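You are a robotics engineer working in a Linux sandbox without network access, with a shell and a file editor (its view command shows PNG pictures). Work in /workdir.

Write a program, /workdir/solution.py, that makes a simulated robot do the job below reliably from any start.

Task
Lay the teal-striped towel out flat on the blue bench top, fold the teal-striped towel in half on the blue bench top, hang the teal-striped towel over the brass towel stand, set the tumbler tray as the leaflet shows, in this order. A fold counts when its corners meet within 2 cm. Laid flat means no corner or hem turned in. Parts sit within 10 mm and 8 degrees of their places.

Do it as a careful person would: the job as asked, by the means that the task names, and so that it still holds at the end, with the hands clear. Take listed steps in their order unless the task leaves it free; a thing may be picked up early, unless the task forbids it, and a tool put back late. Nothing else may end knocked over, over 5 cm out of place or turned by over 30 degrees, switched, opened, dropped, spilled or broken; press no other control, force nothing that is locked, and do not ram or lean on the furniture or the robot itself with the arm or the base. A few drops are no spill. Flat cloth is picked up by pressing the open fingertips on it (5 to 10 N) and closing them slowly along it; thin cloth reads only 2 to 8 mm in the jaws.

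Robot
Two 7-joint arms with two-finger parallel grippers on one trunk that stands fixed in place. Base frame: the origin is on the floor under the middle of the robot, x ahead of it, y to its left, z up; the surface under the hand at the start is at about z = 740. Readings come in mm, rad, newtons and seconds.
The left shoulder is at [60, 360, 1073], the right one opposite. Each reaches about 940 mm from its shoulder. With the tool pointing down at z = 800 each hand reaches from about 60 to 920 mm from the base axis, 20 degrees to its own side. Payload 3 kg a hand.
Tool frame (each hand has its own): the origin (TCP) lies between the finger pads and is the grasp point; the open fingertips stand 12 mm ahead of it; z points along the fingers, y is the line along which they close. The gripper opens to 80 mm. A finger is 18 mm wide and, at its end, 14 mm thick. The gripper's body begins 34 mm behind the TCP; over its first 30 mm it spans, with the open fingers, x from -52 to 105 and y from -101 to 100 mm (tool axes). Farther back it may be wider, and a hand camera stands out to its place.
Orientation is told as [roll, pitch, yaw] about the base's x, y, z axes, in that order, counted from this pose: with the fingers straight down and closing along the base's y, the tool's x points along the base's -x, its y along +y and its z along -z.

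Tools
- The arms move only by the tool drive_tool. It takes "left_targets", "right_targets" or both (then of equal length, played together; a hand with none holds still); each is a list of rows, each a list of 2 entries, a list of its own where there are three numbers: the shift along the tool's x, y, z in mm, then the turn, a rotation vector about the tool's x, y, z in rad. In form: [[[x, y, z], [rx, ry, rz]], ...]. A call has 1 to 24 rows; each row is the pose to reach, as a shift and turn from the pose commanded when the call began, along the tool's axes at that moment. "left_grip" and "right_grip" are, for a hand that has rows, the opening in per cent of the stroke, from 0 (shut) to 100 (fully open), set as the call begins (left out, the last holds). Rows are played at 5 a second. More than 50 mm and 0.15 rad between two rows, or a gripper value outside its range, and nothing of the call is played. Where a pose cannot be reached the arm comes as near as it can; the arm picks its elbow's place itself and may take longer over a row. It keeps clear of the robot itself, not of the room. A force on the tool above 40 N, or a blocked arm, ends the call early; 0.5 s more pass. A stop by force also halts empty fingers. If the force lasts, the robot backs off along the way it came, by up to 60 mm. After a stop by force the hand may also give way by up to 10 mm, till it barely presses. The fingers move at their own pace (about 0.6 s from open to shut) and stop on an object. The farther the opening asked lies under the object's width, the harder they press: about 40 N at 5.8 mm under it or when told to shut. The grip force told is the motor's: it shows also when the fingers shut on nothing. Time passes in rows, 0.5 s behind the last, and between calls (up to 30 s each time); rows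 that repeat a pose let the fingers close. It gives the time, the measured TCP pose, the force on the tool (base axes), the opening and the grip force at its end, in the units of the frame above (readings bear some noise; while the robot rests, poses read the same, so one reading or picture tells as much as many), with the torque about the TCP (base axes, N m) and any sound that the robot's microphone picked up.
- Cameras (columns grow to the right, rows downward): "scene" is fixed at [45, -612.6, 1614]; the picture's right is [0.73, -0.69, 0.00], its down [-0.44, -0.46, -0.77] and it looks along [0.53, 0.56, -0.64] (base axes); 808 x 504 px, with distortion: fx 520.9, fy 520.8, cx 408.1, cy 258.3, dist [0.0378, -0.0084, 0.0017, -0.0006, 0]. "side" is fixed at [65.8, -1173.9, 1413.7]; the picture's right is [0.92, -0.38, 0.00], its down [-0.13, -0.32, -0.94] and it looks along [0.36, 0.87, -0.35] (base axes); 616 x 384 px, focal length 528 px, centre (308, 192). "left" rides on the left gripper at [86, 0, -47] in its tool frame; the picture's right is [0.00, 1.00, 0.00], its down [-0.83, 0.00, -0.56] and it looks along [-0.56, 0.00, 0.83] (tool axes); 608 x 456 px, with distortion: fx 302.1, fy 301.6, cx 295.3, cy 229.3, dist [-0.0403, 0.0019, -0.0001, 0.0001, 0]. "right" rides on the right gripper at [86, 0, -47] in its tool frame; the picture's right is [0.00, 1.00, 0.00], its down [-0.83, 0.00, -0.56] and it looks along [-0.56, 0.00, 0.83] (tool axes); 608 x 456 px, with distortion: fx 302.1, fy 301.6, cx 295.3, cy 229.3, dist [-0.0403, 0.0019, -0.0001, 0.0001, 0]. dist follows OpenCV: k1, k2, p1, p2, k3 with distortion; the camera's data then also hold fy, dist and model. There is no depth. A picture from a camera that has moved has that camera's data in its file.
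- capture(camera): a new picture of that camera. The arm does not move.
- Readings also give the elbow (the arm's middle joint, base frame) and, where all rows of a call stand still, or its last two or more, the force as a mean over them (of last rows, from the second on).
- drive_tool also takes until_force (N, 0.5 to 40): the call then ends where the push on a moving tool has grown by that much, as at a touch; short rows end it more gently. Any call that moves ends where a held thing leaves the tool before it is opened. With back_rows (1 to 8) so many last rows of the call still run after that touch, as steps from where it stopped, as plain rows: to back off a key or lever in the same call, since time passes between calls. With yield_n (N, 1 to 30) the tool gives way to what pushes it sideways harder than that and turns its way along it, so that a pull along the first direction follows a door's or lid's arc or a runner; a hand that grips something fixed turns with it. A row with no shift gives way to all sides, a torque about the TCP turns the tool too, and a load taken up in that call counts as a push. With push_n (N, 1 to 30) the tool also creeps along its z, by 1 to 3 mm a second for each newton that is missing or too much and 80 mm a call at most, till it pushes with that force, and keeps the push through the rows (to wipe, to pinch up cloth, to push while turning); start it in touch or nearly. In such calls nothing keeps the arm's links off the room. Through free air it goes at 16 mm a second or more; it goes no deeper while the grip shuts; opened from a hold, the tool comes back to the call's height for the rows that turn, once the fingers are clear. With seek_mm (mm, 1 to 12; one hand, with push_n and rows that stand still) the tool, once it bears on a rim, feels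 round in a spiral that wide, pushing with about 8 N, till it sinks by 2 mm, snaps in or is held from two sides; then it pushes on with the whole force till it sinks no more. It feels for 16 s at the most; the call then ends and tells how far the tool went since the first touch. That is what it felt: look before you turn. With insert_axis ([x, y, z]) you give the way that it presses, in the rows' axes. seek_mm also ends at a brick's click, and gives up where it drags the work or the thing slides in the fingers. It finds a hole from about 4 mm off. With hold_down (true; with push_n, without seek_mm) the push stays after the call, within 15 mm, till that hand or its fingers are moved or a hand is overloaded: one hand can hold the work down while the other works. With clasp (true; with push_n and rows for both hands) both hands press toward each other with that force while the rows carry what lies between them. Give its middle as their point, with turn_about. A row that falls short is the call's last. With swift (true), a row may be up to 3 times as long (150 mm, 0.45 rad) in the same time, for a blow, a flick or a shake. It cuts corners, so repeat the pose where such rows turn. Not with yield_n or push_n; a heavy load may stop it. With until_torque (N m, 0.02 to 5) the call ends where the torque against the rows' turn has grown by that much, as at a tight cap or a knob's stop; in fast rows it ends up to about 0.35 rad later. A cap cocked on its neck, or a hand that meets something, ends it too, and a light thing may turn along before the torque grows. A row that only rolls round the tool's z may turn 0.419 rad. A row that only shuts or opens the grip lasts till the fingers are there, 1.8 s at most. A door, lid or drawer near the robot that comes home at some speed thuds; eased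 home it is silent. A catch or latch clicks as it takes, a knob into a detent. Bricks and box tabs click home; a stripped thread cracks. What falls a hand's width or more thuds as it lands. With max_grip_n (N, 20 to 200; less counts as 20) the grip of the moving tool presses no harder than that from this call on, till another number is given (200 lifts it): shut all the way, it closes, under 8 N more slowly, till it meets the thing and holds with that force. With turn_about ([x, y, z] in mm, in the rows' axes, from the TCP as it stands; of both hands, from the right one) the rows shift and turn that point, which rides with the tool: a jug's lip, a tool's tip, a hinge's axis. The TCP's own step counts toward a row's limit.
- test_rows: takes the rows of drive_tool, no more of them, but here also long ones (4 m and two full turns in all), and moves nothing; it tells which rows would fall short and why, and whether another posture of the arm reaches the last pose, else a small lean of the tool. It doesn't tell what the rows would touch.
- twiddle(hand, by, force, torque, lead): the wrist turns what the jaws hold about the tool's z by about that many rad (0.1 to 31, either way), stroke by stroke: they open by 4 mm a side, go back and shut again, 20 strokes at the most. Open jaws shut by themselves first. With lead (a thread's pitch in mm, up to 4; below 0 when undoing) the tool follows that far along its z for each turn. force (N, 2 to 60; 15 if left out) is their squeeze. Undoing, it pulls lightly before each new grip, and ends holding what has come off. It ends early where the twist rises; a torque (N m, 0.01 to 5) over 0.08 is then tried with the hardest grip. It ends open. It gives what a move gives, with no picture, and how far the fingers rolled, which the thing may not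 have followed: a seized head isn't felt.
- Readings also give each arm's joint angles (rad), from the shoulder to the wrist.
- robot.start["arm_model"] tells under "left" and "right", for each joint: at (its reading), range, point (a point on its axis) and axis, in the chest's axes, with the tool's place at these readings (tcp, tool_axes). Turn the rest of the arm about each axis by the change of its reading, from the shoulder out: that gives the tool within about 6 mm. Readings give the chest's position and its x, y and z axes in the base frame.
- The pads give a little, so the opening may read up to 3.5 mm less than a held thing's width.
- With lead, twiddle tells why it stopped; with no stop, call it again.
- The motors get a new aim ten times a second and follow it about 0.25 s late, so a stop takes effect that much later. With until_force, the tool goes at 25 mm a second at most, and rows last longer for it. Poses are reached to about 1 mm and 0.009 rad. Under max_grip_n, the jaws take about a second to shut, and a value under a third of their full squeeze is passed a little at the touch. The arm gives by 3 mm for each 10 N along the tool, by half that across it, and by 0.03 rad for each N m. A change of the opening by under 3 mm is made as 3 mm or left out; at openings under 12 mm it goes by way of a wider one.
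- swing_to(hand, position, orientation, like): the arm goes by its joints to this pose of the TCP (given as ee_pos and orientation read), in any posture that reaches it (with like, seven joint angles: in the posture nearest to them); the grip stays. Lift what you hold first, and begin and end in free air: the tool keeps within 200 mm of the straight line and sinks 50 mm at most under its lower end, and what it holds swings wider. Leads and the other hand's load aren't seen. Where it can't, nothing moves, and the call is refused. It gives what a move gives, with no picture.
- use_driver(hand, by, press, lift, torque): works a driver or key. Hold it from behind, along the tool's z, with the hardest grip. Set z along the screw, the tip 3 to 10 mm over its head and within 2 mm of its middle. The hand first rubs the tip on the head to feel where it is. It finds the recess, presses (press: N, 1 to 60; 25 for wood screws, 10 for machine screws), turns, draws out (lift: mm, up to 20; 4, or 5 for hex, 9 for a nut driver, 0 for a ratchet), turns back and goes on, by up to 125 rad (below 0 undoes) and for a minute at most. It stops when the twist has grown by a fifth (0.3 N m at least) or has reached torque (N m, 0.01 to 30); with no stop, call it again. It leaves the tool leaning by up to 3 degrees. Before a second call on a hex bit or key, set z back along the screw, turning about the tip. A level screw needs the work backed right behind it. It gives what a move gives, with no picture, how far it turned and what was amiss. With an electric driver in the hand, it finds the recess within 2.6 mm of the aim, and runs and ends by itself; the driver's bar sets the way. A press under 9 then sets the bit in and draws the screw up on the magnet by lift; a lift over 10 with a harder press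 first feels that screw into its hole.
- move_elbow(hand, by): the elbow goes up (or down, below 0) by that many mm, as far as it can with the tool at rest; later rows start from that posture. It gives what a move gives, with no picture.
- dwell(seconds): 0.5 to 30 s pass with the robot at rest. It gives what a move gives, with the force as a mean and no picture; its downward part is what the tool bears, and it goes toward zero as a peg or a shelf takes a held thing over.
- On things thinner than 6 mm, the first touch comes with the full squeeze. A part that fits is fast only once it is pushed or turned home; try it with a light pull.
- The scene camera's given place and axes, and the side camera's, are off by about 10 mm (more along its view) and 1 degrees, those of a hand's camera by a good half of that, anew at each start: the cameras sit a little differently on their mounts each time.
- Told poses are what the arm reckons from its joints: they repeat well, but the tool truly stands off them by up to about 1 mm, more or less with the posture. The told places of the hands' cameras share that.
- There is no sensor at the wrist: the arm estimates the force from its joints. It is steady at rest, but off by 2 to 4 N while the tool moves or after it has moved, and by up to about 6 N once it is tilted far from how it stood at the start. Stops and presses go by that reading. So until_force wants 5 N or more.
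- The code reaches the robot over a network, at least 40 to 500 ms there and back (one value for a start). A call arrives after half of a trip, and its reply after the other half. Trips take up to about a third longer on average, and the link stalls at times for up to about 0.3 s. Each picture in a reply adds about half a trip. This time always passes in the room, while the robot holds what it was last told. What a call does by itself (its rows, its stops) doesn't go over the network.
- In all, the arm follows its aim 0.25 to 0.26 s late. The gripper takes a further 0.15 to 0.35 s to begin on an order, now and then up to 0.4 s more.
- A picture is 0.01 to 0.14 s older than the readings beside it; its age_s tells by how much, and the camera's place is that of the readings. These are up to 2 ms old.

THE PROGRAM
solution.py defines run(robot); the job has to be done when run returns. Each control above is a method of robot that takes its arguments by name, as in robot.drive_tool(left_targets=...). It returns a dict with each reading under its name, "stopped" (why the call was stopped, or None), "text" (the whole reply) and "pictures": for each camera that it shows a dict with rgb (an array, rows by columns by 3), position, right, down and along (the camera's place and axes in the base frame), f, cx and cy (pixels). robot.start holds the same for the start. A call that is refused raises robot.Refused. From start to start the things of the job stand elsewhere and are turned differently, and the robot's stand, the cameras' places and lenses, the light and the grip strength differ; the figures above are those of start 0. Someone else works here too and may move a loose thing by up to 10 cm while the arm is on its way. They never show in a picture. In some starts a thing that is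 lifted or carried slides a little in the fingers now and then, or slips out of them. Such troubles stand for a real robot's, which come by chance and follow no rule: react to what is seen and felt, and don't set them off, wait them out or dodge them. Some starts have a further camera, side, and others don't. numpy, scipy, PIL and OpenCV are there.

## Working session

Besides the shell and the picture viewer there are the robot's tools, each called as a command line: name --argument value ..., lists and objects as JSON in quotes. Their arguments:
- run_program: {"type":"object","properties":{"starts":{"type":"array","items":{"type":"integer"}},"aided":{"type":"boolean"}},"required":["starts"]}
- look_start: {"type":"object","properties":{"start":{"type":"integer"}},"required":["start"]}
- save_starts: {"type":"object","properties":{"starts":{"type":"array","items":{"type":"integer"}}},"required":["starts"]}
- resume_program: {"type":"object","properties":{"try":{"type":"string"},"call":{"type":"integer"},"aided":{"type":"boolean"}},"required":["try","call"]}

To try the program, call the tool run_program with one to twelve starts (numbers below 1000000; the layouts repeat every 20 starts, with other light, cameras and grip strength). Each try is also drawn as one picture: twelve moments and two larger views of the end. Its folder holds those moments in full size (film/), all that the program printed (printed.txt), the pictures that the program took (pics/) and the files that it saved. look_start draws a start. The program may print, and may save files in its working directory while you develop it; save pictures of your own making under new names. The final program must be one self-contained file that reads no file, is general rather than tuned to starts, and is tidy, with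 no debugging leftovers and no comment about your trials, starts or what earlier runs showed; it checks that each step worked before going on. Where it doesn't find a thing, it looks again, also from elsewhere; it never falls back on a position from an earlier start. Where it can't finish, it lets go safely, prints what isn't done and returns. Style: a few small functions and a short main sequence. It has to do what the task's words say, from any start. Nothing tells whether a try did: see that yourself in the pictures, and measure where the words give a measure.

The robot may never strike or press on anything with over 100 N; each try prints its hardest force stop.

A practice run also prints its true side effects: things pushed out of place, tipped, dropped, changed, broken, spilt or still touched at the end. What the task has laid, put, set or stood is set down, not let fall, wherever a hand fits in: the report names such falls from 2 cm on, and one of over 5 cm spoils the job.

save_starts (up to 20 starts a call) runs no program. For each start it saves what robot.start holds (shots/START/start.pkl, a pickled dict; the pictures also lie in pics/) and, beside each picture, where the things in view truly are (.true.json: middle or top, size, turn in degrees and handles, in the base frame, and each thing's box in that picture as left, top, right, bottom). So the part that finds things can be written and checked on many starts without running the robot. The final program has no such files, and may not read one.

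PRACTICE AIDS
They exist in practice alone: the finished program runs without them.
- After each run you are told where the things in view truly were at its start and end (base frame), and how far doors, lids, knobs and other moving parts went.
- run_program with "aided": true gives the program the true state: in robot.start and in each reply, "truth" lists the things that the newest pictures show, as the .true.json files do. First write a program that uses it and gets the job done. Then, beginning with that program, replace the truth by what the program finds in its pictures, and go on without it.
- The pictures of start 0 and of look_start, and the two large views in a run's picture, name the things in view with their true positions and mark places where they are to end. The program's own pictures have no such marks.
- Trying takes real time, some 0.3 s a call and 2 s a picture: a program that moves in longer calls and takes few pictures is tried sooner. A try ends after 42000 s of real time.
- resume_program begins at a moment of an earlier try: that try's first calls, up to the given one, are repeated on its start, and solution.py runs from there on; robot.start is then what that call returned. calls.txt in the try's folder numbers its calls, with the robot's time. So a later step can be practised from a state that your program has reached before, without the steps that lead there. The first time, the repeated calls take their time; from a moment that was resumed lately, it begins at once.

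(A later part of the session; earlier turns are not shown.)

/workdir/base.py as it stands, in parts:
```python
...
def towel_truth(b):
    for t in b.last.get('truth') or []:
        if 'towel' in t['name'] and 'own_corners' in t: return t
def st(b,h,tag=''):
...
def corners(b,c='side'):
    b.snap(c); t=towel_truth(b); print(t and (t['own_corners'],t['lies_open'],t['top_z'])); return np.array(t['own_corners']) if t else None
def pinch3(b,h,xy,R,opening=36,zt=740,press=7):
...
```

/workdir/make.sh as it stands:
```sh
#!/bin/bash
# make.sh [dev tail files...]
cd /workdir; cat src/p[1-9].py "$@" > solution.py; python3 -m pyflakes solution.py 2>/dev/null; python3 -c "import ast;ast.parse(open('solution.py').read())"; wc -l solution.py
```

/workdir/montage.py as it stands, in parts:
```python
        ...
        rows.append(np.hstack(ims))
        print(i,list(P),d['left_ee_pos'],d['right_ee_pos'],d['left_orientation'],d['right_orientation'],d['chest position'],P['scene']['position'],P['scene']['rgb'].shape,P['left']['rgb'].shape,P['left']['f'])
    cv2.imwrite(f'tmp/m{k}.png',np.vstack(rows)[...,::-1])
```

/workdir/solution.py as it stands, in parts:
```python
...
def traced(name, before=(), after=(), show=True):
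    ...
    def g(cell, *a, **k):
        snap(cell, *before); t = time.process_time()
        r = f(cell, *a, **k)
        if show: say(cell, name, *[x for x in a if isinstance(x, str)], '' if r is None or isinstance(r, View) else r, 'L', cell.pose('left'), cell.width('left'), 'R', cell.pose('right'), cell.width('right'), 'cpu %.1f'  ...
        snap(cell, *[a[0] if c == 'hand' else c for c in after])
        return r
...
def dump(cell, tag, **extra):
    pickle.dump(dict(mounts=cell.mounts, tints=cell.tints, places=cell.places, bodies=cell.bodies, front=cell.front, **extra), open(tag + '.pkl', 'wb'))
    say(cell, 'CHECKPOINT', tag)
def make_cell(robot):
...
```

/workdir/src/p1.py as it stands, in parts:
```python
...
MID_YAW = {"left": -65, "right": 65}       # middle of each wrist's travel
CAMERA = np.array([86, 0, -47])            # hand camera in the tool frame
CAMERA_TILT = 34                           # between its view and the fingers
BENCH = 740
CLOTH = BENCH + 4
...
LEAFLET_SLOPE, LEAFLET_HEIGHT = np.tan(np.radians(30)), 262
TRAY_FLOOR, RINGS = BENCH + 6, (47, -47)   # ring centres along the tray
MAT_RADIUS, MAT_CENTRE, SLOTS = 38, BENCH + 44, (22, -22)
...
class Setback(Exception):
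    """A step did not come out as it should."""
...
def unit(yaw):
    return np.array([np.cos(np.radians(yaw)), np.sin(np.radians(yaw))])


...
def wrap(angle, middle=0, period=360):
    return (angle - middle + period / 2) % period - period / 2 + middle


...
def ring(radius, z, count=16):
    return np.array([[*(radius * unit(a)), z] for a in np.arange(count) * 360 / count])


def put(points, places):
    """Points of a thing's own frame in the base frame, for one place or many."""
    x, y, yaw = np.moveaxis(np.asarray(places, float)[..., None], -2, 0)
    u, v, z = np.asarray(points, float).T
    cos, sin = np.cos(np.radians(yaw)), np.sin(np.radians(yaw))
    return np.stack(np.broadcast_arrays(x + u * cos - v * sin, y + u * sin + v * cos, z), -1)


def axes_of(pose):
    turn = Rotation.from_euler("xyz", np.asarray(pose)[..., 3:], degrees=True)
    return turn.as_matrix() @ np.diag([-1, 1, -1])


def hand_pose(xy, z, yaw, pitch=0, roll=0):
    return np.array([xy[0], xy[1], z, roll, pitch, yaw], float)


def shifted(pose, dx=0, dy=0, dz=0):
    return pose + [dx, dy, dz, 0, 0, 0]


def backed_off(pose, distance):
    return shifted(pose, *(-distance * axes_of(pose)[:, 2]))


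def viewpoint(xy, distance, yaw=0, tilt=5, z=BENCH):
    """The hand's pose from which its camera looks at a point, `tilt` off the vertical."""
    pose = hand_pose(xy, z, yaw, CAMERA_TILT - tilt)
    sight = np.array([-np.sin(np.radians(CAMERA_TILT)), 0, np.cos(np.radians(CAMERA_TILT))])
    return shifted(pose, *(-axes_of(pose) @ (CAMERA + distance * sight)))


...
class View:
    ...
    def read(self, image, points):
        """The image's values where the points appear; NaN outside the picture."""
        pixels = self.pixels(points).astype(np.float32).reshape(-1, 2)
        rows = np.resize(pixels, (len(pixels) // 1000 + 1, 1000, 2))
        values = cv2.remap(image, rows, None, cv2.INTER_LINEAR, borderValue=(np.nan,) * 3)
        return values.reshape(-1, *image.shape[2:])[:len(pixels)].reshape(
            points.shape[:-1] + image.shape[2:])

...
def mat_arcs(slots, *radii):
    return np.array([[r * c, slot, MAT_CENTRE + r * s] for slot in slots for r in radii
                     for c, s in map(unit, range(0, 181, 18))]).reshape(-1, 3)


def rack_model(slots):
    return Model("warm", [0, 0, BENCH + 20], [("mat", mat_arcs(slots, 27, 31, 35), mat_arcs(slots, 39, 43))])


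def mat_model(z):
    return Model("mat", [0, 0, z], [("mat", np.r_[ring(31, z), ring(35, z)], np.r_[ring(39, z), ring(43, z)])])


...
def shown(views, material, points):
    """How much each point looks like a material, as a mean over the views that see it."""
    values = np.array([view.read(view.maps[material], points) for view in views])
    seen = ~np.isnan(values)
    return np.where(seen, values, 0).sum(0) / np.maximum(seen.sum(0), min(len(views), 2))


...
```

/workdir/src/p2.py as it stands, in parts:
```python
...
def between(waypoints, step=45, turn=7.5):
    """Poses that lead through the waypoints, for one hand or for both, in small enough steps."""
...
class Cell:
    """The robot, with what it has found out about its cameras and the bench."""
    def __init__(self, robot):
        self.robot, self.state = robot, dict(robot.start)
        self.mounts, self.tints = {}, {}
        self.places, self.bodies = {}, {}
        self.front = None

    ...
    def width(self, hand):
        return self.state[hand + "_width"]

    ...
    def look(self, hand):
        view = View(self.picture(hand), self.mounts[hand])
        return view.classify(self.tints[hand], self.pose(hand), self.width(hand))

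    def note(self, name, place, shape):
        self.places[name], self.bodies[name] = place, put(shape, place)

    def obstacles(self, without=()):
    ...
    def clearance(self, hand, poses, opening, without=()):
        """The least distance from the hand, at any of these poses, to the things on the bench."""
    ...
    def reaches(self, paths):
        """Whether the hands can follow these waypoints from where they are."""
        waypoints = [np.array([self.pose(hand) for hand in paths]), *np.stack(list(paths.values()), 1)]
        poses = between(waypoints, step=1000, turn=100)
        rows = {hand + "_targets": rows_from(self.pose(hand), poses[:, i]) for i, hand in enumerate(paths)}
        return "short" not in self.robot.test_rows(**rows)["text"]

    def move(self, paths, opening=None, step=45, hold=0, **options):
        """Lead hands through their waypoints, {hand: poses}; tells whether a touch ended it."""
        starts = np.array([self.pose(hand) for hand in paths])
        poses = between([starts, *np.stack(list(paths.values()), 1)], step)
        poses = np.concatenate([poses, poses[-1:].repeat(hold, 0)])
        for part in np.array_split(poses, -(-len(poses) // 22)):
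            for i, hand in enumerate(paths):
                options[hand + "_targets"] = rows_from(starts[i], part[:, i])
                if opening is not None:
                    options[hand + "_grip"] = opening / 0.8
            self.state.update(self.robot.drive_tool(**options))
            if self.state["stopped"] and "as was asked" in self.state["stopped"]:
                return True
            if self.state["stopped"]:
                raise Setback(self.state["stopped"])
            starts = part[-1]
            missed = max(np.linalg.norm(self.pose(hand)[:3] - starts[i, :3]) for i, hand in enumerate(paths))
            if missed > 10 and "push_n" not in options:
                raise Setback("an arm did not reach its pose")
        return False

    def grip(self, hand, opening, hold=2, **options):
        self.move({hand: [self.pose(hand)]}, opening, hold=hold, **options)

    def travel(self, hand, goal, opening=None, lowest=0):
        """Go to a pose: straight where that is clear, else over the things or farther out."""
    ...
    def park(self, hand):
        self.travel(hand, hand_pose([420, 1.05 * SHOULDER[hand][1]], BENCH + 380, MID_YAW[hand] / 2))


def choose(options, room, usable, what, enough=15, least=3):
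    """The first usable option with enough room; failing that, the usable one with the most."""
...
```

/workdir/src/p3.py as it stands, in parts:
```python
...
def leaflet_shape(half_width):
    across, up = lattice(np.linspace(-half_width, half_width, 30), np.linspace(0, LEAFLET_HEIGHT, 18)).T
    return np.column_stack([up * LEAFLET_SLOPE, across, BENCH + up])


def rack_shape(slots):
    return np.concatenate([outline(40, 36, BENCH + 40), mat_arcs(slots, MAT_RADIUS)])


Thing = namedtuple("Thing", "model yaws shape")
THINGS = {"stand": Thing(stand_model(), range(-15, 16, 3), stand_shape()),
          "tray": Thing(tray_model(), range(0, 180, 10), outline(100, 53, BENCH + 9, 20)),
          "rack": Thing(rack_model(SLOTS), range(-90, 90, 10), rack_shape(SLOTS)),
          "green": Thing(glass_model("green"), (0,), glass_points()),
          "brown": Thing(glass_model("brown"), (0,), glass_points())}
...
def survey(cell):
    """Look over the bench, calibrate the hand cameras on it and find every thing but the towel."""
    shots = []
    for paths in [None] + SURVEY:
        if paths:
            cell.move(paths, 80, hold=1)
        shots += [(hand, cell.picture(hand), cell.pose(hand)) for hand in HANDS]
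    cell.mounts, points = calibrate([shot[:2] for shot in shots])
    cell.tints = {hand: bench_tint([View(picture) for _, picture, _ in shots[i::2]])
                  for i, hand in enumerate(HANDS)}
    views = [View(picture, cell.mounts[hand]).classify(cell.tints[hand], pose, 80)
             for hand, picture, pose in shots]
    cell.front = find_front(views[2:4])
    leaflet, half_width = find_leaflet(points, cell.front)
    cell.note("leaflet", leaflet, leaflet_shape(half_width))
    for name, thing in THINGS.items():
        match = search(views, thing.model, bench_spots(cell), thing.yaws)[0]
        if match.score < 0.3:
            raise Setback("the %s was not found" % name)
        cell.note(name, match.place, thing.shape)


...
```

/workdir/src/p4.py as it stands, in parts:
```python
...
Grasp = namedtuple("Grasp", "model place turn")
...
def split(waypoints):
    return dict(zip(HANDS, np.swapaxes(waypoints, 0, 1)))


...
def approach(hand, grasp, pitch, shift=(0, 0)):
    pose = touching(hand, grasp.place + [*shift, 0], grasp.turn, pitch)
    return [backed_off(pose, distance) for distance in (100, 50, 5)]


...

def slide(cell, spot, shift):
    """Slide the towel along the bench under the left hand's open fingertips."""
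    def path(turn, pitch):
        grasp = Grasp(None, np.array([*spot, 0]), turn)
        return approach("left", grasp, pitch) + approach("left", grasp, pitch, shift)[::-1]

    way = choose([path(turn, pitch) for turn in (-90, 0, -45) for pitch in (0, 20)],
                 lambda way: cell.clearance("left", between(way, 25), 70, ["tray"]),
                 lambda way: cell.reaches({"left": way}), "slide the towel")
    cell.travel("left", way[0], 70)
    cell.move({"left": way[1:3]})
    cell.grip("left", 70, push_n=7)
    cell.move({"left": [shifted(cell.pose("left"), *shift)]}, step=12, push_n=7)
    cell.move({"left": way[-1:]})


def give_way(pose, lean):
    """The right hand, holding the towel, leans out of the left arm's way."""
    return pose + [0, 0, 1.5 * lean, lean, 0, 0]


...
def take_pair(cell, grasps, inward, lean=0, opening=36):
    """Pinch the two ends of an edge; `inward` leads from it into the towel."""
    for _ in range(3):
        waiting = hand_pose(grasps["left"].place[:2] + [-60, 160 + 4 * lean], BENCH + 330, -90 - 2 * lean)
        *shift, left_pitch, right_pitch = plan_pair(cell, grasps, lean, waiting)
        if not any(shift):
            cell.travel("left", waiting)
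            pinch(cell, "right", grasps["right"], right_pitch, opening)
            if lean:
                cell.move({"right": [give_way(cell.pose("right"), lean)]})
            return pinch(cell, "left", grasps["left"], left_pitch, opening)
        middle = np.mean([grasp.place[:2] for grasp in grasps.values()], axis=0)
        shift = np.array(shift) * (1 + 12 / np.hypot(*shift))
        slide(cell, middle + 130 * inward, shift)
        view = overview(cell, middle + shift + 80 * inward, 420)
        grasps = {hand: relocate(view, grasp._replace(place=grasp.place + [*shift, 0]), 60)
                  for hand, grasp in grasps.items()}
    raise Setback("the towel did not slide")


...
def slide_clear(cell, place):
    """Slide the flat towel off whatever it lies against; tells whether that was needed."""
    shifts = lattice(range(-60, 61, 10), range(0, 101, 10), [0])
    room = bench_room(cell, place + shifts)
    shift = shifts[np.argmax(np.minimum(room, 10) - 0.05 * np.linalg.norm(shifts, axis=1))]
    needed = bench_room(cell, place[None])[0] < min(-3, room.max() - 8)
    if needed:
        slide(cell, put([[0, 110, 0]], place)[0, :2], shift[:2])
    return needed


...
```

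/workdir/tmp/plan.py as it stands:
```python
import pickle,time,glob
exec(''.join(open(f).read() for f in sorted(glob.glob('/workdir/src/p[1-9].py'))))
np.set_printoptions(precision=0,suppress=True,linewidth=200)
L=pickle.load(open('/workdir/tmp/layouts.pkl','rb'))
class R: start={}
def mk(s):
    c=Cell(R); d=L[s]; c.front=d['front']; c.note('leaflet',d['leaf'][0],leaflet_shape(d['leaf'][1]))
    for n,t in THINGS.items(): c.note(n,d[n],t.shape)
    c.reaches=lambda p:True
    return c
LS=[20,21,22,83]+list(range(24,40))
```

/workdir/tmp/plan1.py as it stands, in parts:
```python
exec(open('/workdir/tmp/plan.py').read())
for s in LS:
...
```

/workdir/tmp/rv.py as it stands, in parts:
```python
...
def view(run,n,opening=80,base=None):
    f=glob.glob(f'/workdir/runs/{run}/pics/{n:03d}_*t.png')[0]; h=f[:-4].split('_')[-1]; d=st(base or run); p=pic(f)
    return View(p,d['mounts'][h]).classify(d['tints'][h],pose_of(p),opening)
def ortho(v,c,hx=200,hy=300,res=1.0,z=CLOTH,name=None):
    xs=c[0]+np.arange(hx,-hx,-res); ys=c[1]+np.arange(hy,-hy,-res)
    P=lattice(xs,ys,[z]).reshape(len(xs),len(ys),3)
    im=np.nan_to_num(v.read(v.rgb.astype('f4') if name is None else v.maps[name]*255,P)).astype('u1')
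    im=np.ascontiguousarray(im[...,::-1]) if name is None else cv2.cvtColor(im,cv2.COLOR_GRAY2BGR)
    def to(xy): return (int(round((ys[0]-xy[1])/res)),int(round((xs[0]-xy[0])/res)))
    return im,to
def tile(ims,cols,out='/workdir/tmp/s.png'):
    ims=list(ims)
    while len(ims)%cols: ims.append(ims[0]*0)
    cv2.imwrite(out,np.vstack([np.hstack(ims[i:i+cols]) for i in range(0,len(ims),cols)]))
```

View /workdir/tmp/s.png

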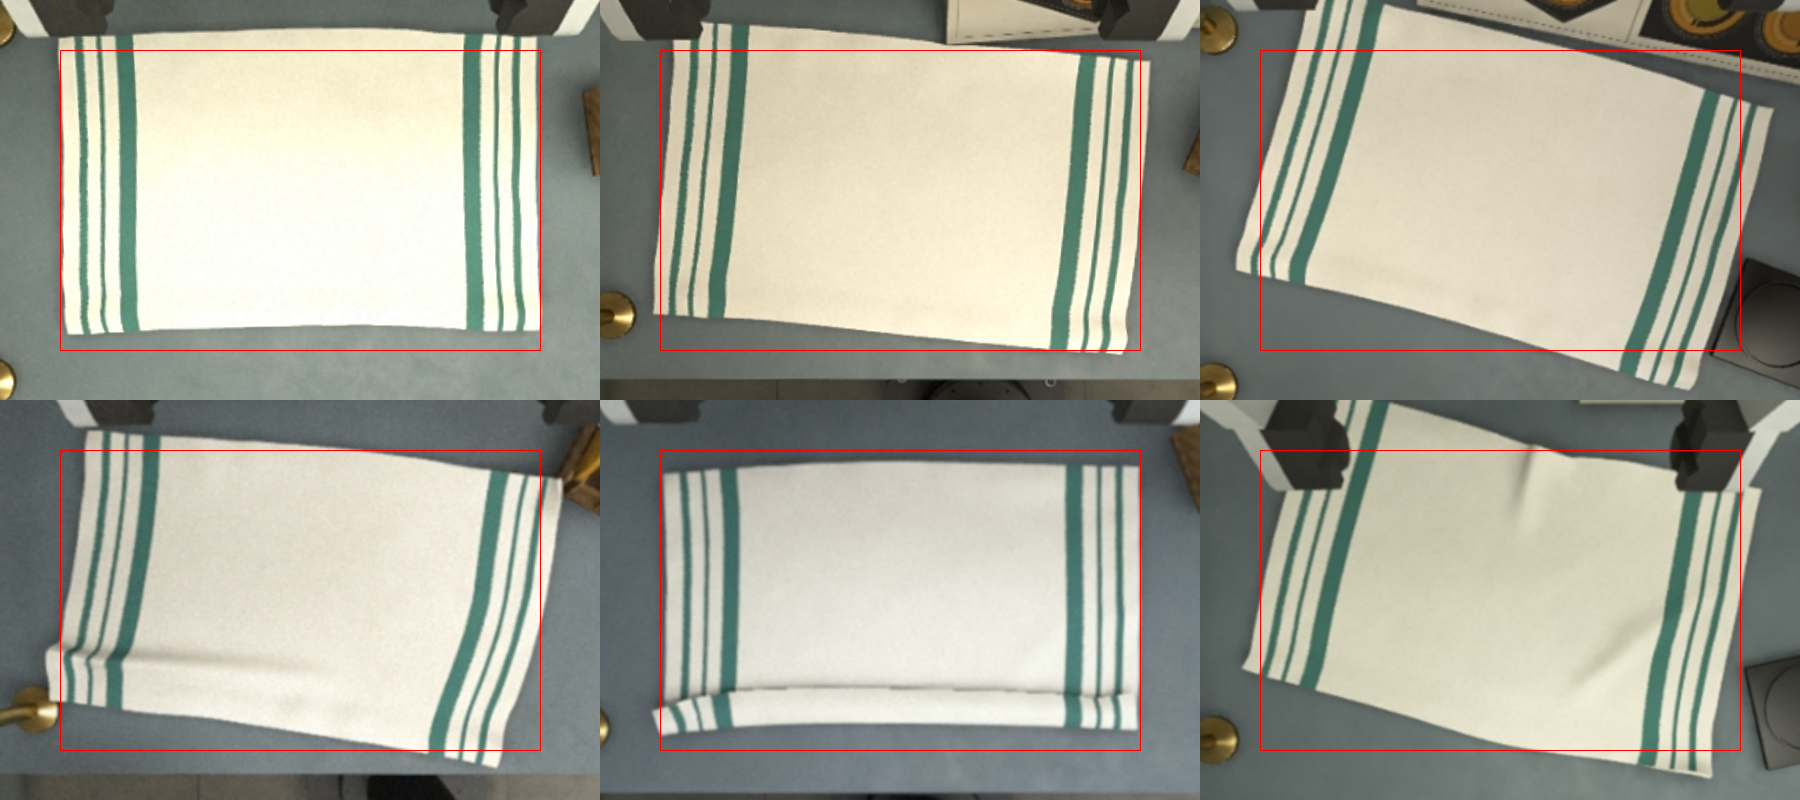

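```bash
cd /workdir
python3 - <<'EOF'
import re
p='/workdir/src/p1.py'; s=open(p).read()
s=s.replace('''def viewpoint(xy, distance, yaw=0, tilt=5, z=BENCH):
    """The hand's pose from which its camera looks at a point, `tilt` off the vertical."""
    pose = hand_pose(xy, z, yaw, CAMERA_TILT - tilt)
    sight = np.array([-np.sin(np.radians(CAMERA_TILT)), 0, np.cos(np.radians(CAMERA_TILT))])
    return shifted(pose, *(-axes_of(pose) @ (CAMERA + distance * sight)))
''','''def viewpoint(xy, distance, yaw=0, tilt=5, aside=0):
    """The hand's pose from which its camera sees a spot of the bench, `tilt` off the vertical
    and `aside` off the picture's middle, away from the fingers."""
    pose = hand_pose(xy, BENCH, yaw, CAMERA_TILT - aside - tilt)
    ahead, across = unit(CAMERA_TILT - aside)
    return shifted(pose, *(-axes_of(pose) @ (CAMERA + distance * np.array([-across, 0, ahead]))))
''')
open(p,'w').write(s)
EOF
cat > tmp/a.py <<'EOF'
exec(open('/workdir/tmp/rv.py').read())
for aside,tilt in((0,5),(10,15),(10,5),(-10,15)):
    q=viewpoint([500,0],470,0,tilt,aside); A=axes_of(q); cam=q[:3]+A@CAMERA; d=np.array([500,0,740])-cam
    print(aside,tilt,q,cam,np.degrees(np.arctan2(d[0],-d[2])), 'finger dir',np.degrees(np.arctan2((q[:3]-cam)[0],-(q[:3]-cam)[2])))
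EOF
python3 tmp/a.py
```

```text
0 5 [ 511.5    0.  1125.4    0.    29.     0. ] [ 459.     0.  1208.2] 4.999999999999997 finger dir 32.34288254344188
10 15 [ 455.9    0.  1134.1    0.     9.     0. ] [ 378.4    0.  1194. ] 14.999999999999998 finger dir 52.34288254344185
10 5 [ 525.     0.  1135.8    0.    19.     0. ] [ 459.     0.  1208.2] 4.999999999999996 finger dir 42.342882543441824
-10 15 [ 430.8    0.  1111.2    0.    29.     0. ] [ 378.4    0.  1194. ] 14.999999999999993 finger dir 32.34288254344188
```

```bash
cd /workdir && cat > src/p6.py <<'EOF'


# ------------------------------------------------------------ setting the tray

CARRY = BENCH + 180                        # a thing in the hand clears the glasses at this height
MAT_REACH, MAT_LEAN = 72, 43               # from the fingers to a held mat's lower edge; its lean
GLASS_GRIP = 63                            # height of the grip above a glass's rim
YAWS = sorted(range(-45, 166, 15), key=lambda yaw: abs(yaw - 30))


def glance(cell, xy, distance=300, yaws=YAWS):
    """The right camera's slanted view of a spot."""
    pose = choose([viewpoint(xy, distance, yaw, 20, 10) for yaw in yaws],
                  lambda pose: cell.clearance("right", pose, 80),
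                  lambda pose: cell.reaches({"right": [pose]}), "look at the bench", enough=40)
    cell.travel("right", pose, lowest=CARRY)
    return cell.look("right")


def inspect(cell, name, view):
    """Note where a thing is now. If the view does not show it near its place, look round for it."""
    thing, place = cell.things[name], cell.places[name]
    match, views = locate([view], thing.model, place, 15, 8 * (len(thing.yaws) > 1)), []
    for yaw in (0, 60, -30):
        if match.score > 0.55:
            break
        views.append(glance(cell, place, 400, sorted(YAWS, key=lambda other: abs(other - yaw))))
        if len(views) > 1:
            match = locate(views, thing.model, place, 140, 40 * (len(thing.yaws) > 1))
    if match.score < 0.4:
        raise Setback("the %s was not found" % name)
    cell.note(name, match.place)
    return np.linalg.norm(match.place[:2] - place[:2])


def hover(pose):
    return hand_pose(pose, CARRY, pose[5], pose[4], pose[3])


def best_pose(cell, poses, opening, without, what):
    """The first pose that the right hand can go down to."""
    return choose(poses, lambda pose: cell.clearance("right", between([hover(pose), pose], 25), opening, without),
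                  lambda pose: cell.reaches({"right": [hover(pose), pose]}), what)


def lift(cell, pose, opening, force, widths):
    """Go down, grip and lift; tells whether the thing is in the fingers."""
    if not cell.move({"right": [shifted(pose, dz=35)]}, opening) and not cell.move({"right": [pose]}, until_force=10):
        cell.grip("right", 0, hold=7, max_grip_n=force)
    if not widths[0] < cell.width("right") < widths[1]:
        cell.grip("right", opening)
    cell.move({"right": [hover(pose)]}, step=25)
    return widths[0] < cell.width("right") < widths[1]


def set_down(cell, pose, depth):
    """Lower what the hand holds until it touches."""
    cell.travel("right", hover(pose), lowest=CARRY)
    cell.move({"right": [shifted(pose, dz=12)]}, step=25)
    cell.move({"right": [shifted(pose, dz=-depth)]}, step=3, until_force=5)


def ring_spot(cell, side):
    """The middle of the tray's left (1) or right (-1) ring."""
    tray = cell.places["tray"]
    return tray[:2] + side * RING_OFFSET * unit(wrap(tray[2], 90, 180))


def take_mat(cell, slots):
    """Take a mat out of the rack by its faces; gives the slots that are still filled."""
    for _ in range(4):
        rack = cell.places["rack"]
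        inspect(cell, "rack", glance(cell, rack, 240, sorted(YAWS, key=lambda yaw: abs(wrap(yaw - rack[2], 90, 180) - 90))))
        rack = cell.places["rack"]
        poses = [hand_pose(put([[0, slot, 0]], rack)[0], MAT_CENTRE + MAT_REACH - MAT_RADIUS, wrap(rack[2] + turn, 65))
                 for turn in (0, 180) for slot in slots]
        pose = best_pose(cell, sorted(poses, key=lambda pose: abs(pose[5] - 30)), 24, ["rack"], "take a mat")
        slot = min(slots, key=lambda slot: np.linalg.norm(put([[0, slot, 0]], rack)[0, :2] - pose[:2]))
        cell.travel("right", hover(pose), 24, CARRY)
        rim = put(mat_arcs([slot], MAT_RADIUS - 1)[3:-3], rack)
        if shown([cell.look("right")], "mat", rim).mean() > 0.4 and lift(cell, pose, 24, 30, (3, 9)):
            slots = [other for other in slots if other != slot]
            cell.things["rack"] = cell.things["rack"]._replace(model=rack_model(slots), shape=rack_shape(slots))
            cell.note("rack", rack)
            return slots
    raise Setback("no mat came out of the rack")


def lay_mat(cell, side):
    """Stand the mat's edge in a ring, leaning, and let it sink flat on the opening fingers."""
    inspect(cell, "tray", glance(cell, cell.places["tray"]))
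    spot = ring_spot(cell, side)
    poses = [backed_off(hand_pose(spot + MAT_RADIUS * unit(yaw + 90 * lean), TRAY_FLOOR + 2, yaw, 0, lean * MAT_LEAN),
                        MAT_REACH) for yaw in YAWS for lean in (1, -1)]
    pose = best_pose(cell, poses, 76, ["tray"], "lay a mat")
    set_down(cell, pose, 4)
    pose = shifted(cell.pose("right"), dz=1.5)
    cell.move({"right": [pose]}, 40, hold=3)
    cell.grip("right", 76, hold=3)
    cell.move({"right": [backed_off(pose, 24)]}, step=6)
    cell.move({"right": [hover(backed_off(pose, 30))]})


def seat_mat(cell, side):
    """Check that the mat lies in its ring, and slide it there if not."""
    for _ in range(3):
        view = glance(cell, ring_spot(cell, side), 260)
        inspect(cell, "tray", view)
        spot = ring_spot(cell, side)
        place, fit = locate([view], mat_model(TRAY_FLOOR + 6), np.array([*spot, 0]), 45)
        if fit < 0.4:
            break
        if np.linalg.norm(spot - place[:2]) < 5:
            return
        slide(cell, "right", place[:2], spot - place[:2], 0, TRAY_FLOOR + 8)
    raise Setback("a mat does not lie in its ring")


def take_glass(cell, colour):
    for _ in range(4):
        poses = [hand_pose(cell.places[colour], BENCH + GLASS_GRIP, yaw) for yaw in YAWS]
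        pose = best_pose(cell, poses, 80, [colour], "take a glass")
        cell.travel("right", hover(pose), 80, CARRY)
        if inspect(cell, colour, cell.look("right")) < 15:
            pose[:2] = cell.places[colour][:2]
            if lift(cell, pose, 80, 25, (44, 58)):
                return
    raise Setback("the %s glass was not picked up" % colour)


def set_glass(cell, colour, side):
    """Stand a glass on its mat, mouth down as it was."""
    for _ in range(3):
        take_glass(cell, colour)
        inspect(cell, "tray", glance(cell, cell.places["tray"]))
        spot = ring_spot(cell, side)
        poses = [hand_pose(spot, TRAY_FLOOR + 6 + GLASS_GRIP, yaw) for yaw in YAWS]
        pose = best_pose(cell, poses, 72, [colour], "set a glass down")
        set_down(cell, pose, 8)
        cell.grip("right", 72, hold=3)
        cell.move({"right": [hover(pose)]})
        cell.note(colour, np.array([*spot, 0]))
        if inspect(cell, colour, cell.look("right")) < 6:
            return
    raise Setback("the %s glass does not stand on its mat" % colour)


def set_tray(cell):
    """A mat in each ring, the green glass on the left one and the brown glass on the right."""
    slots = SLOTS
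    for side in (-1, 1):
        slots = take_mat(cell, slots)
        lay_mat(cell, side)
        seat_mat(cell, side)
    for colour, side in (("green", 1), ("brown", -1)):
        set_glass(cell, colour, side)
EOF
python3 - <<'EOF'
p='/workdir/src/p1.py'; s=open(p).read()
s=s.replace("TRAY_FLOOR, RINGS = BENCH + 6, (47, -47)   # ring centres along the tray","TRAY_FLOOR, RING_OFFSET = BENCH + 6, 47    # the rings lie this far from the tray's middle")
open(p,'w').write(s)
p='/workdir/src/p2.py'; s=open(p).read()
s=s.replace("self.places, self.bodies = {}, {}","self.things, self.places, self.bodies = dict(THINGS), {}, {}")
s=s.replace('''    def note(self, name, place, shape):
        self.places[name], self.bodies[name] = place, put(shape, place)
''','''    def note(self, name, place):
        self.places[name], self.bodies[name] = place, put(self.things[name].shape, place)
''')
open(p,'w').write(s)
p='/workdir/src/p3.py'; s=open(p).read()
s=s.replace('''    cell.note("leaflet", leaflet, leaflet_shape(half_width))
''','''    cell.things["leaflet"] = Thing(None, None, leaflet_shape(half_width))
    cell.note("leaflet", leaflet)
''').replace("cell.note(name, match.place, thing.shape)","cell.note(name, match.place)")
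open(p,'w').write(s)
p='/workdir/src/p4.py'; s=open(p).read()
a=s.index("def slide(cell"); b=s.index("def give_way")
s=s[:a]+'''def slide(cell, hand, spot, shift, opening, z=CLOTH):
    """Slide something flat along under the fingertips."""
    def path(turn, pitch):
        grasp = Grasp(None, np.array([*spot, MID_YAW[hand]]), turn)
        poses = approach(hand, grasp, pitch) + approach(hand, grasp, pitch, shift)[::-1]
        return [shifted(pose, dz=z - CLOTH) for pose in poses]

    way = choose([path(turn, pitch) for turn in (0, -25, 25, -65, 65) for pitch in (0, 20)],
                 lambda way: cell.clearance(hand, between(way, 25), opening, ["tray"]),
                 lambda way: cell.reaches({hand: way}), "slide it")
    cell.travel(hand, way[0], opening)
    cell.move({hand: way[1:3]})
    cell.grip(hand, opening, push_n=7)
    cell.move({hand: [shifted(cell.pose(hand), *shift)]}, step=12, push_n=7)
    cell.move({hand: way[-1:]})


'''+s[b:]
s=s.replace("slide(cell, middle + 130 * inward, shift)",'slide(cell, "left", middle + 130 * inward, shift, 70)').replace("slide(cell, put([[0, 110, 0]], place)[0, :2], shift[:2])",'slide(cell, "left", put([[0, 200, 0]], place)[0, :2], shift[:2], 70)')
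open(p,'w').write(s)
p='/workdir/tmp/plan.py'; s=open(p).read()
s=s.replace("c.note('leaflet',d['leaf'][0],leaflet_shape(d['leaf'][1]))","c.things['leaflet']=Thing(None,None,leaflet_shape(d['leaf'][1])); c.note('leaflet',d['leaf'][0])").replace("c.note(n,d[n],t.shape)","c.note(n,d[n])")
open(p,'w').write(s)
EOF
cat > src/dev.py <<'EOF'


# ---- dev
import time, pickle, traceback
np.set_printoptions(precision=0, suppress=True, linewidth=200)
LOG = open('log.txt', 'w')
def say(cell, *a):
    print('[%5.1f]' % cell.state['time_s'], *a, file=LOG, flush=True)
def tell(cell, *a):
    say(cell, *a); print('[%5.1f]' % cell.state['time_s'], *a)
def truth(cell, rep):
    for t in rep.get('truth') or []:
        if 'own_corners' in t: say(cell, 'TRUTH', t['own_corners'], t['lies_open'], t['top_z'])
def snap(cell, *cams):
    for c in cams:
        if c == 'side' and 'side' not in cell.cams: c = 'scene'
        truth(cell, cell.robot.capture(camera=c))
def traced(name, before=(), after=(), show=True):
    f = globals()[name]
    def g(cell, *a, **k):
        snap(cell, *before); t = time.process_time()
        r = f(cell, *a, **k)
        if show: say(cell, name, *[x for x in a if isinstance(x, str)], '' if r is None or isinstance(r, (View, dict)) else r, 'L', cell.pose('left'), cell.width('left'), 'R', cell.pose('right'), cell.width('right'), 'cpu %.1f' % (time.process_time() - t))
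        snap(cell, *[a[0] if c == 'hand' else c for c in after])
        return r
    globals()[name] = g
_locate = locate
def locate(views, model, guess, span, turn=0):
    m = _locate(views, model, guess, span, turn); print('    locate', model.material, np.array(guess), span, '->', np.array2string(m.place, precision=1), '%.2f' % m.score, file=LOG, flush=True); return m
def dump(cell, tag, **extra):
    pickle.dump(dict(mounts=cell.mounts, tints=cell.tints, places=cell.places, bodies=cell.bodies, front=cell.front, shapes={k: t.shape for k, t in cell.things.items()}, **extra), open(tag + '.pkl', 'wb'))
    say(cell, 'CHECKPOINT', tag)
class Spy:
    def __init__(self, robot): self._r = robot; self.start = robot.start; self.Refused = robot.Refused
    def __getattr__(self, n):
        f = getattr(self._r, n)
        def g(**k):
            r = f(**k)
            if n == 'test_rows' and 'short' in r['text']: print('    no reach:', r['text'][:260].replace('\n', ' '), file=LOG, flush=True)
            if n == 'drive_tool' and (r['stopped'] or 'sound' in r['text'].lower() or 'heard' in r['text'].lower()): print('    [%.1f] stop/sound:' % r['time_s'], r['stopped'], [l for l in r['text'].split('\n') if 'sound' in l.lower() or 'heard' in l.lower()], file=LOG, flush=True)
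            return r
        return g
def make_cell(robot):
    cell = Cell(Spy(robot)); cell.cams = list(robot.start.get('pictures', {}))
    return cell
def failed(cell, e):
    tb = [f.name for f in traceback.extract_tb(e.__traceback__) if f.name != 'g']
    tell(cell, 'SETBACK', str(e)[:120], '>'.join(tb[1:])); say(cell, traceback.format_exc()); snap(cell, 'side', 'left', 'right')
EOF
cat > src/t.py <<'EOF'
for n in 'survey take_mat lay_mat seat_mat take_glass set_glass inspect best_pose lift set_down slide'.split(): traced(n)
def run(robot):
    cell = make_cell(robot)
    try:
        survey(cell); dump(cell, 'survey')
        cell.park('left')
        set_tray(cell); cell.park('right'); tell(cell, 'DONE')
    except Exception as e:
        failed(cell, e)
EOF
./make.sh src/dev.py src/t.py
cat > tmp/a.py <<'EOF'
exec(open('/workdir/tmp/plan.py').read())
for s in LS:
    c=mk(s); c.state={'right_ee_pos':[420,-380,1100],'right_orientation':[0,0,0]}
    out=[]
    rack=c.places['rack']
    poses=[hand_pose(put([[0, slot, 0]], rack)[0], 818, wrap(rack[2] + turn, 65)) for turn in (0, 180) for slot in SLOTS]
    out.append([int(c.clearance('right',between([hover(p),p],25),24,['rack'])) for p in poses])
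    for side in (-1,1):
        spot=ring_spot(c,side)
        poses = [backed_off(hand_pose(spot + MAT_RADIUS * unit(yaw + 90 * lean), TRAY_FLOOR + 2, yaw, 0, lean * MAT_LEAN), MAT_REACH) for yaw in YAWS for lean in (1, -1)]
        p=best_pose(c,poses,76,['tray'],'x'); out.append((p,int(c.clearance('right',p,76,['tray']))))
    for col in('green','brown'):
        p=best_pose(c,[hand_pose(c.places[col],803,y) for y in YAWS],80,[col],'x'); out.append((p[[0,1,5]],int(c.clearance('right',p,80,[col]))))
    print(s%20,c.front,rack,*out)
EOF
python3 tmp/a.py | sed 's/array//g; s/  */ /g'
```

```text
1149 solution.py
0 266 [ 557. -203. -4.] [28, 17, 28, 17] (([ 406., -256., 801., -43., 0., 30.]), 60) (([ 394., -163., 801., -43., 0., 30.]), 60) (([ 538., -312., 30.]), 16) (([ 702., -356., 30.]), 39)
1 364 [ 718. -202. 20.] [28, 11, 28, 11] (([ 480., -218., 801., 43., 0., 30.]), 35) (([ 489., -125., 801., 43., 0., 30.]), 60) (([ 738., -303., -30.]), 13) (([ 656., -332., 30.]), 16)
2 316 [ 686. -342. -0.] [28, 8, 28, 8] (([ 421., -391., 801., 43., 0., 30.]), 36) (([ 427., -279., 801., -43., 0., 30.]), 60) (([ 565., -385., 0.]), 23) (([ 661., -440., 120.]), 15)
3 464 [ 829. -218. -18.] [57, 53, 23, 31] (([ 548., -369., 801., 43., 0., 30.]), 40) (([ 557., -275., 801., 43., 0., 30.]), 18) (([ 675., -287., 75.]), 20) (([ 716., -383., -30.]), 19)
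4 314 [ 601. -228. 19.] [54, 38, 45, 30] (([ 419., -312., 801., -43., 0., 30.]), 60) (([ 429., -218., 801., -43., 0., 30.]), 60) (([ 562., -377., 30.]), 37) (([ 699., -378., 30.]), 26)
5 218 [ 450. -353. 29.] [60, 54, 60, 60] (([ 312., -414., 801., -43., 0., 30.]), 60) (([ 320., -320., 801., -43., 0., 30.]), 60) (([ 351., -561., 30.]), 51) (([ 625., -445., 30.]), 19)
6 214 [ 396. -346. -18.] [60, 60, 60, 60] (([ 317., -640., 801., 43., 0., 30.]), 60) (([ 351., -552., 801., 43., 0., 30.]), 29) (([ 465., -537., 30.]), 47) (([ 641., -543., 30.]), 59)
7 266 [ 596. -273. 19.] [60, 42, 54, 46] (([ 404., -439., 801., 43., 0., 30.]), 38) (([ 378., -327., 801., -43., 0., 30.]), 60) (([ 522., -415., 30.]), 57) (([ 711., -423., 30.]), 60)
8 216 [ 527. -283. -30.] [52, 45, 34, 45] (([ 326., -494., 801., 43., 0., 30.]), 54) (([ 341., -384., 801., -43., 0., 30.]), 60) (([ 466., -458., 30.]), 32) (([ 601., -480., 30.]), 37)
9 216 [ 524. -101. -27.] [46, 60, 31, 50] (([ 305., -350., 801., 43., 0., 30.]), 57) (([ 304., -237., 801., -43., 0., 30.]), 60) (([ 438., -308., 30.]), 58) (([ 631., -360., 30.]), 32)
10 216 [ 531. -371. 7.] [28, 4, 28, 4] (([ 327., -623., 801., 43., 0., 30.]), 60) (([ 302., -532., 801., 43., 0., 30.]), 60) (([ 522., -463., 60.]), 18) (([ 568., -575., -15.]), 19)
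11 216 [ 485. -129. 23.] [38, 28, 38, 28] (([ 311., -287., 801., 43., 0., 30.]), 54) (([ 314., -193., 801., 43., 0., 30.]), 60) (([ 518., -255., 30.]), 15) (([ 501., -357., 45.]), 15)
12 316 [ 552. -162. -23.] [28, 28, 32, 27] (([ 408., -315., 801., 43., 0., 30.]), 60) (([ 417., -221., 801., 43., 0., 30.]), 43) (([ 589., -267., 45.]), 15) (([ 685., -383., 30.]), 22)
13 368 [ 628. -200. 0.] [28, 11, 28, 11] (([ 447., -344., 801., 43., 0., 30.]), 60) (([ 501., -267., 801., 43., 0., 30.]), 33) (([ 651., -302., 60.]), 16) (([ 692., -407., -15.]), 15)
14 366 [ 676. -244. 22.] [60, 33, 60, 33] (([ 471., -375., 801., 43., 0., 30.]), 20) (([ 450., -283., 801., 43., 0., 30.]), 33) (([ 612., -421., 30.]), 34) (([ 726., -403., 45.]), 23)
15 316 [ 623. -314. -8.] [28, 20, 28, 20] (([ 439., -333., 801., 43., 0., 30.]), 26) (([ 419., -241., 801., 43., 0., 30.]), 49) (([ 564., -488., 30.]), 47) (([ 659., -411., -30.]), 13)
16 266 [ 595. -195. -19.] [28, 28, 15, 31] (([ 374., -421., 801., 43., 0., 30.]), 60) (([ 401., -331., 801., 43., 0., 30.]), 43) (([ 632., -310., 30.]), 15) (([ 585., -423., 30.]), 25)
17 316 [ 573. -201. -2.] [60, 44, 45, 33] (([ 406., -186., 801., -43., 0., 30.]), 60) (([439., -98., 801., -43., 0., 30.]), 60) (([ 477., -335., 30.]), 48) (([ 735., -372., 30.]), 60)
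18 266 [ 551. -215. -12.] [45, 28, 28, 25] (([ 382., -337., 801., 43., 0., 30.]), 32) (([ 390., -225., 801., -43., 0., 30.]), 60) (([ 519., -350., 15.]), 15) (([ 626., -417., 15.]), 29)
19 216 [ 483. -307. -1.] [44, 28, 44, 28] (([ 352., -499., 801., 43., 0., 30.]), 39) (([ 333., -386., 801., -43., 0., 30.]), 60) (([ 451., -444., 30.]), 25) (([ 586., -483., 15.]), 29)
```

```bash
cd /workdir && sed -i 's/viewpoint(xy, distance, yaw, 20, 10) for yaw in yaws/viewpoint(xy, distance, yaw, 30, 10) for yaw in yaws/' src/p6.py && ./make.sh src/dev.py src/t.py
```

```text
1149 solution.py
```

run_program --starts '[100,101,102,103,105,106,110,111]' --aided true

```text
start 100: the program ran to its end; ended at 126 s after 108 calls; force stops 0; side effects: none; picture: runs/021_start100/film.png
truly, at the start (base frame, mm): 
truly, at the end (base frame, mm): 
[124.5] SETBACK the green glass was not picked up set_tray>set_glass>take_glass

start 101: the program ran to its end; ended at 143 s after 98 calls; force stops 0; side effects: none; picture: runs/021_start101/film.png
truly, at the start (base frame, mm): 
truly, at the end (base frame, mm): 
[140.5] SETBACK stopped in row 5 (right hand): the held thing left the tool; the commanded pose is now the measured one set_tray>lay_mat>set_down>move

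start 102: the program ran to its end; ended at 134 s after 137 calls; force stops 0; side effects: none; picture: runs/021_start102/film.png
truly, at the start (base frame, mm): 
truly, at the end (base frame, mm): teal-striped towel middle [492.0, 45.0, 761.0], its own corners [[418.0, -77.0, 745.0], [490.0, 19.0, 743.0], [590.0, 85.0, 757.0], [351.0, 159.0, 745.0]], 32% lying open; blue bench top top [665.0, -30.0, 740.0], turned -90.0 degrees; tumbler tray middle [426.0, -336.0, 744.0], turned 80.0 degrees; round mat middle [416.0, -385.0, 749.0], turned 117.0 degrees; tooth glass middle [431.0, -288.0, 795.0], turned -56.0 degrees; round mat middle [432.0, -288.0, 749.0], turned -56.0 degrees; tooth glass middle [635.0, -446.0, 783.0], turned -40.0 degrees; coaster rack middle [693.0, -327.0, 757.0], turned -96.0 degrees; tray leaflet middle [855.0, -25.0, 873.0], turned -89.0 degrees
[133.4] SETBACK stopped in row 1 (right hand): the held thing left the tool; the commanded pose is now the measured one set_tray>set_glass>take_glass>lift>grip>move

start 103: the program ran to its end; ended at 177 s after 169 calls; force stops 0; side effects: none; picture: runs/021_start103/film.png
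truly, at the start (base frame, mm): teal-striped towel middle [614.0, 87.0, 760.0], its own corners [[484.0, 23.0, 743.0], [598.0, 62.0, 743.0], [721.0, 75.0, 762.0], [536.0, 245.0, 744.0]], 33% lying open; blue bench top top [815.0, 20.0, 740.0], turned -90.0 degrees; tumbler tray middle [548.0, -314.0, 744.0], turned 85.0 degrees; round mat middle [838.0, -199.0, 784.0], turned -18.0 degrees; tooth glass middle [678.0, -288.0, 783.0], turned -87.0 degrees; round mat middle [824.0, -241.0, 784.0], turned -18.0 degrees; tooth glass middle [719.0, -385.0, 783.0], turned -122.0 degrees
truly, at the end (base frame, mm): teal-striped towel middle [614.0, 87.0, 760.0], its own corners [[484.0, 23.0, 743.0], [598.0, 62.0, 743.0], [721.0, 75.0, 762.0], [536.0, 245.0, 744.0]], 33% lying open; blue bench top top [815.0, 20.0, 740.0], turned -90.0 degrees; tumbler tray middle [548.0, -314.0, 744.0], turned 85.0 degrees; round mat middle [544.0, -361.0, 749.0], turned 114.0 degrees; tooth glass middle [545.0, -268.0, 795.0], turned -131.0 degrees; round mat middle [550.0, -267.0, 749.0], turned 113.0 degrees; tooth glass middle [534.0, -362.0, 795.0], turned -168.0 degrees
[176.6] DONE

start 105: the program ran to its end; ended at 100 s after 107 calls; force stops 0; side effects: none; picture: runs/021_start105/film.png
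truly, at the start (base frame, mm): 
truly, at the end (base frame, mm): 
[ 99.3] SETBACK no mat came out of the rack set_tray>take_mat

start 106: the program ran to its end; ended at 99 s after 82 calls; force stops 0; side effects: none; picture: runs/021_start106/film.png
truly, at the start (base frame, mm): 
truly, at the end (base frame, mm): 
[ 98.2] SETBACK stopped in row 5 (right hand): the held thing left the tool; the commanded pose is now the measured one set_tray>set_glass>take_glass>lift>move

start 110: the program ran to its end; ended at 130 s after 130 calls; force stops 0; side effects: none; picture: runs/021_start110/film.png
truly, at the start (base frame, mm): 
truly, at the end (base frame, mm): teal-striped towel middle [418.0, -53.0, 761.0], its own corners [[328.0, -169.0, 743.0], [419.0, -86.0, 742.0], [516.0, -14.0, 764.0], [281.0, 56.0, 743.0]], 32% lying open; blue bench top top [565.0, -130.0, 740.0], turned -90.0 degrees; tumbler tray middle [309.0, -570.0, 744.0], turned 106.0 degrees; round mat middle [320.0, -619.0, 750.0], turned 116.0 degrees; tooth glass middle [298.0, -524.0, 795.0], turned -47.0 degrees; round mat middle [296.0, -528.0, 749.0], turned 115.0 degrees; tooth glass middle [569.0, -576.0, 783.0], turned -78.0 degrees; coaster rack middle [531.0, -366.0, 757.0], turned -84.0 degrees
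[126.1] SETBACK there is no room to take a glass set_tray>set_glass>take_glass>best_pose>choose

start 111: the program ran to its end; ended at 48 s after 64 calls; force stops 0; side effects: none; picture: runs/021_start111/film.png
truly, at the start (base frame, mm): 
truly, at the end (base frame, mm): 
[ 46.0] SETBACK there is no room to look at the bench set_tray>seat_mat>glance>choose
```

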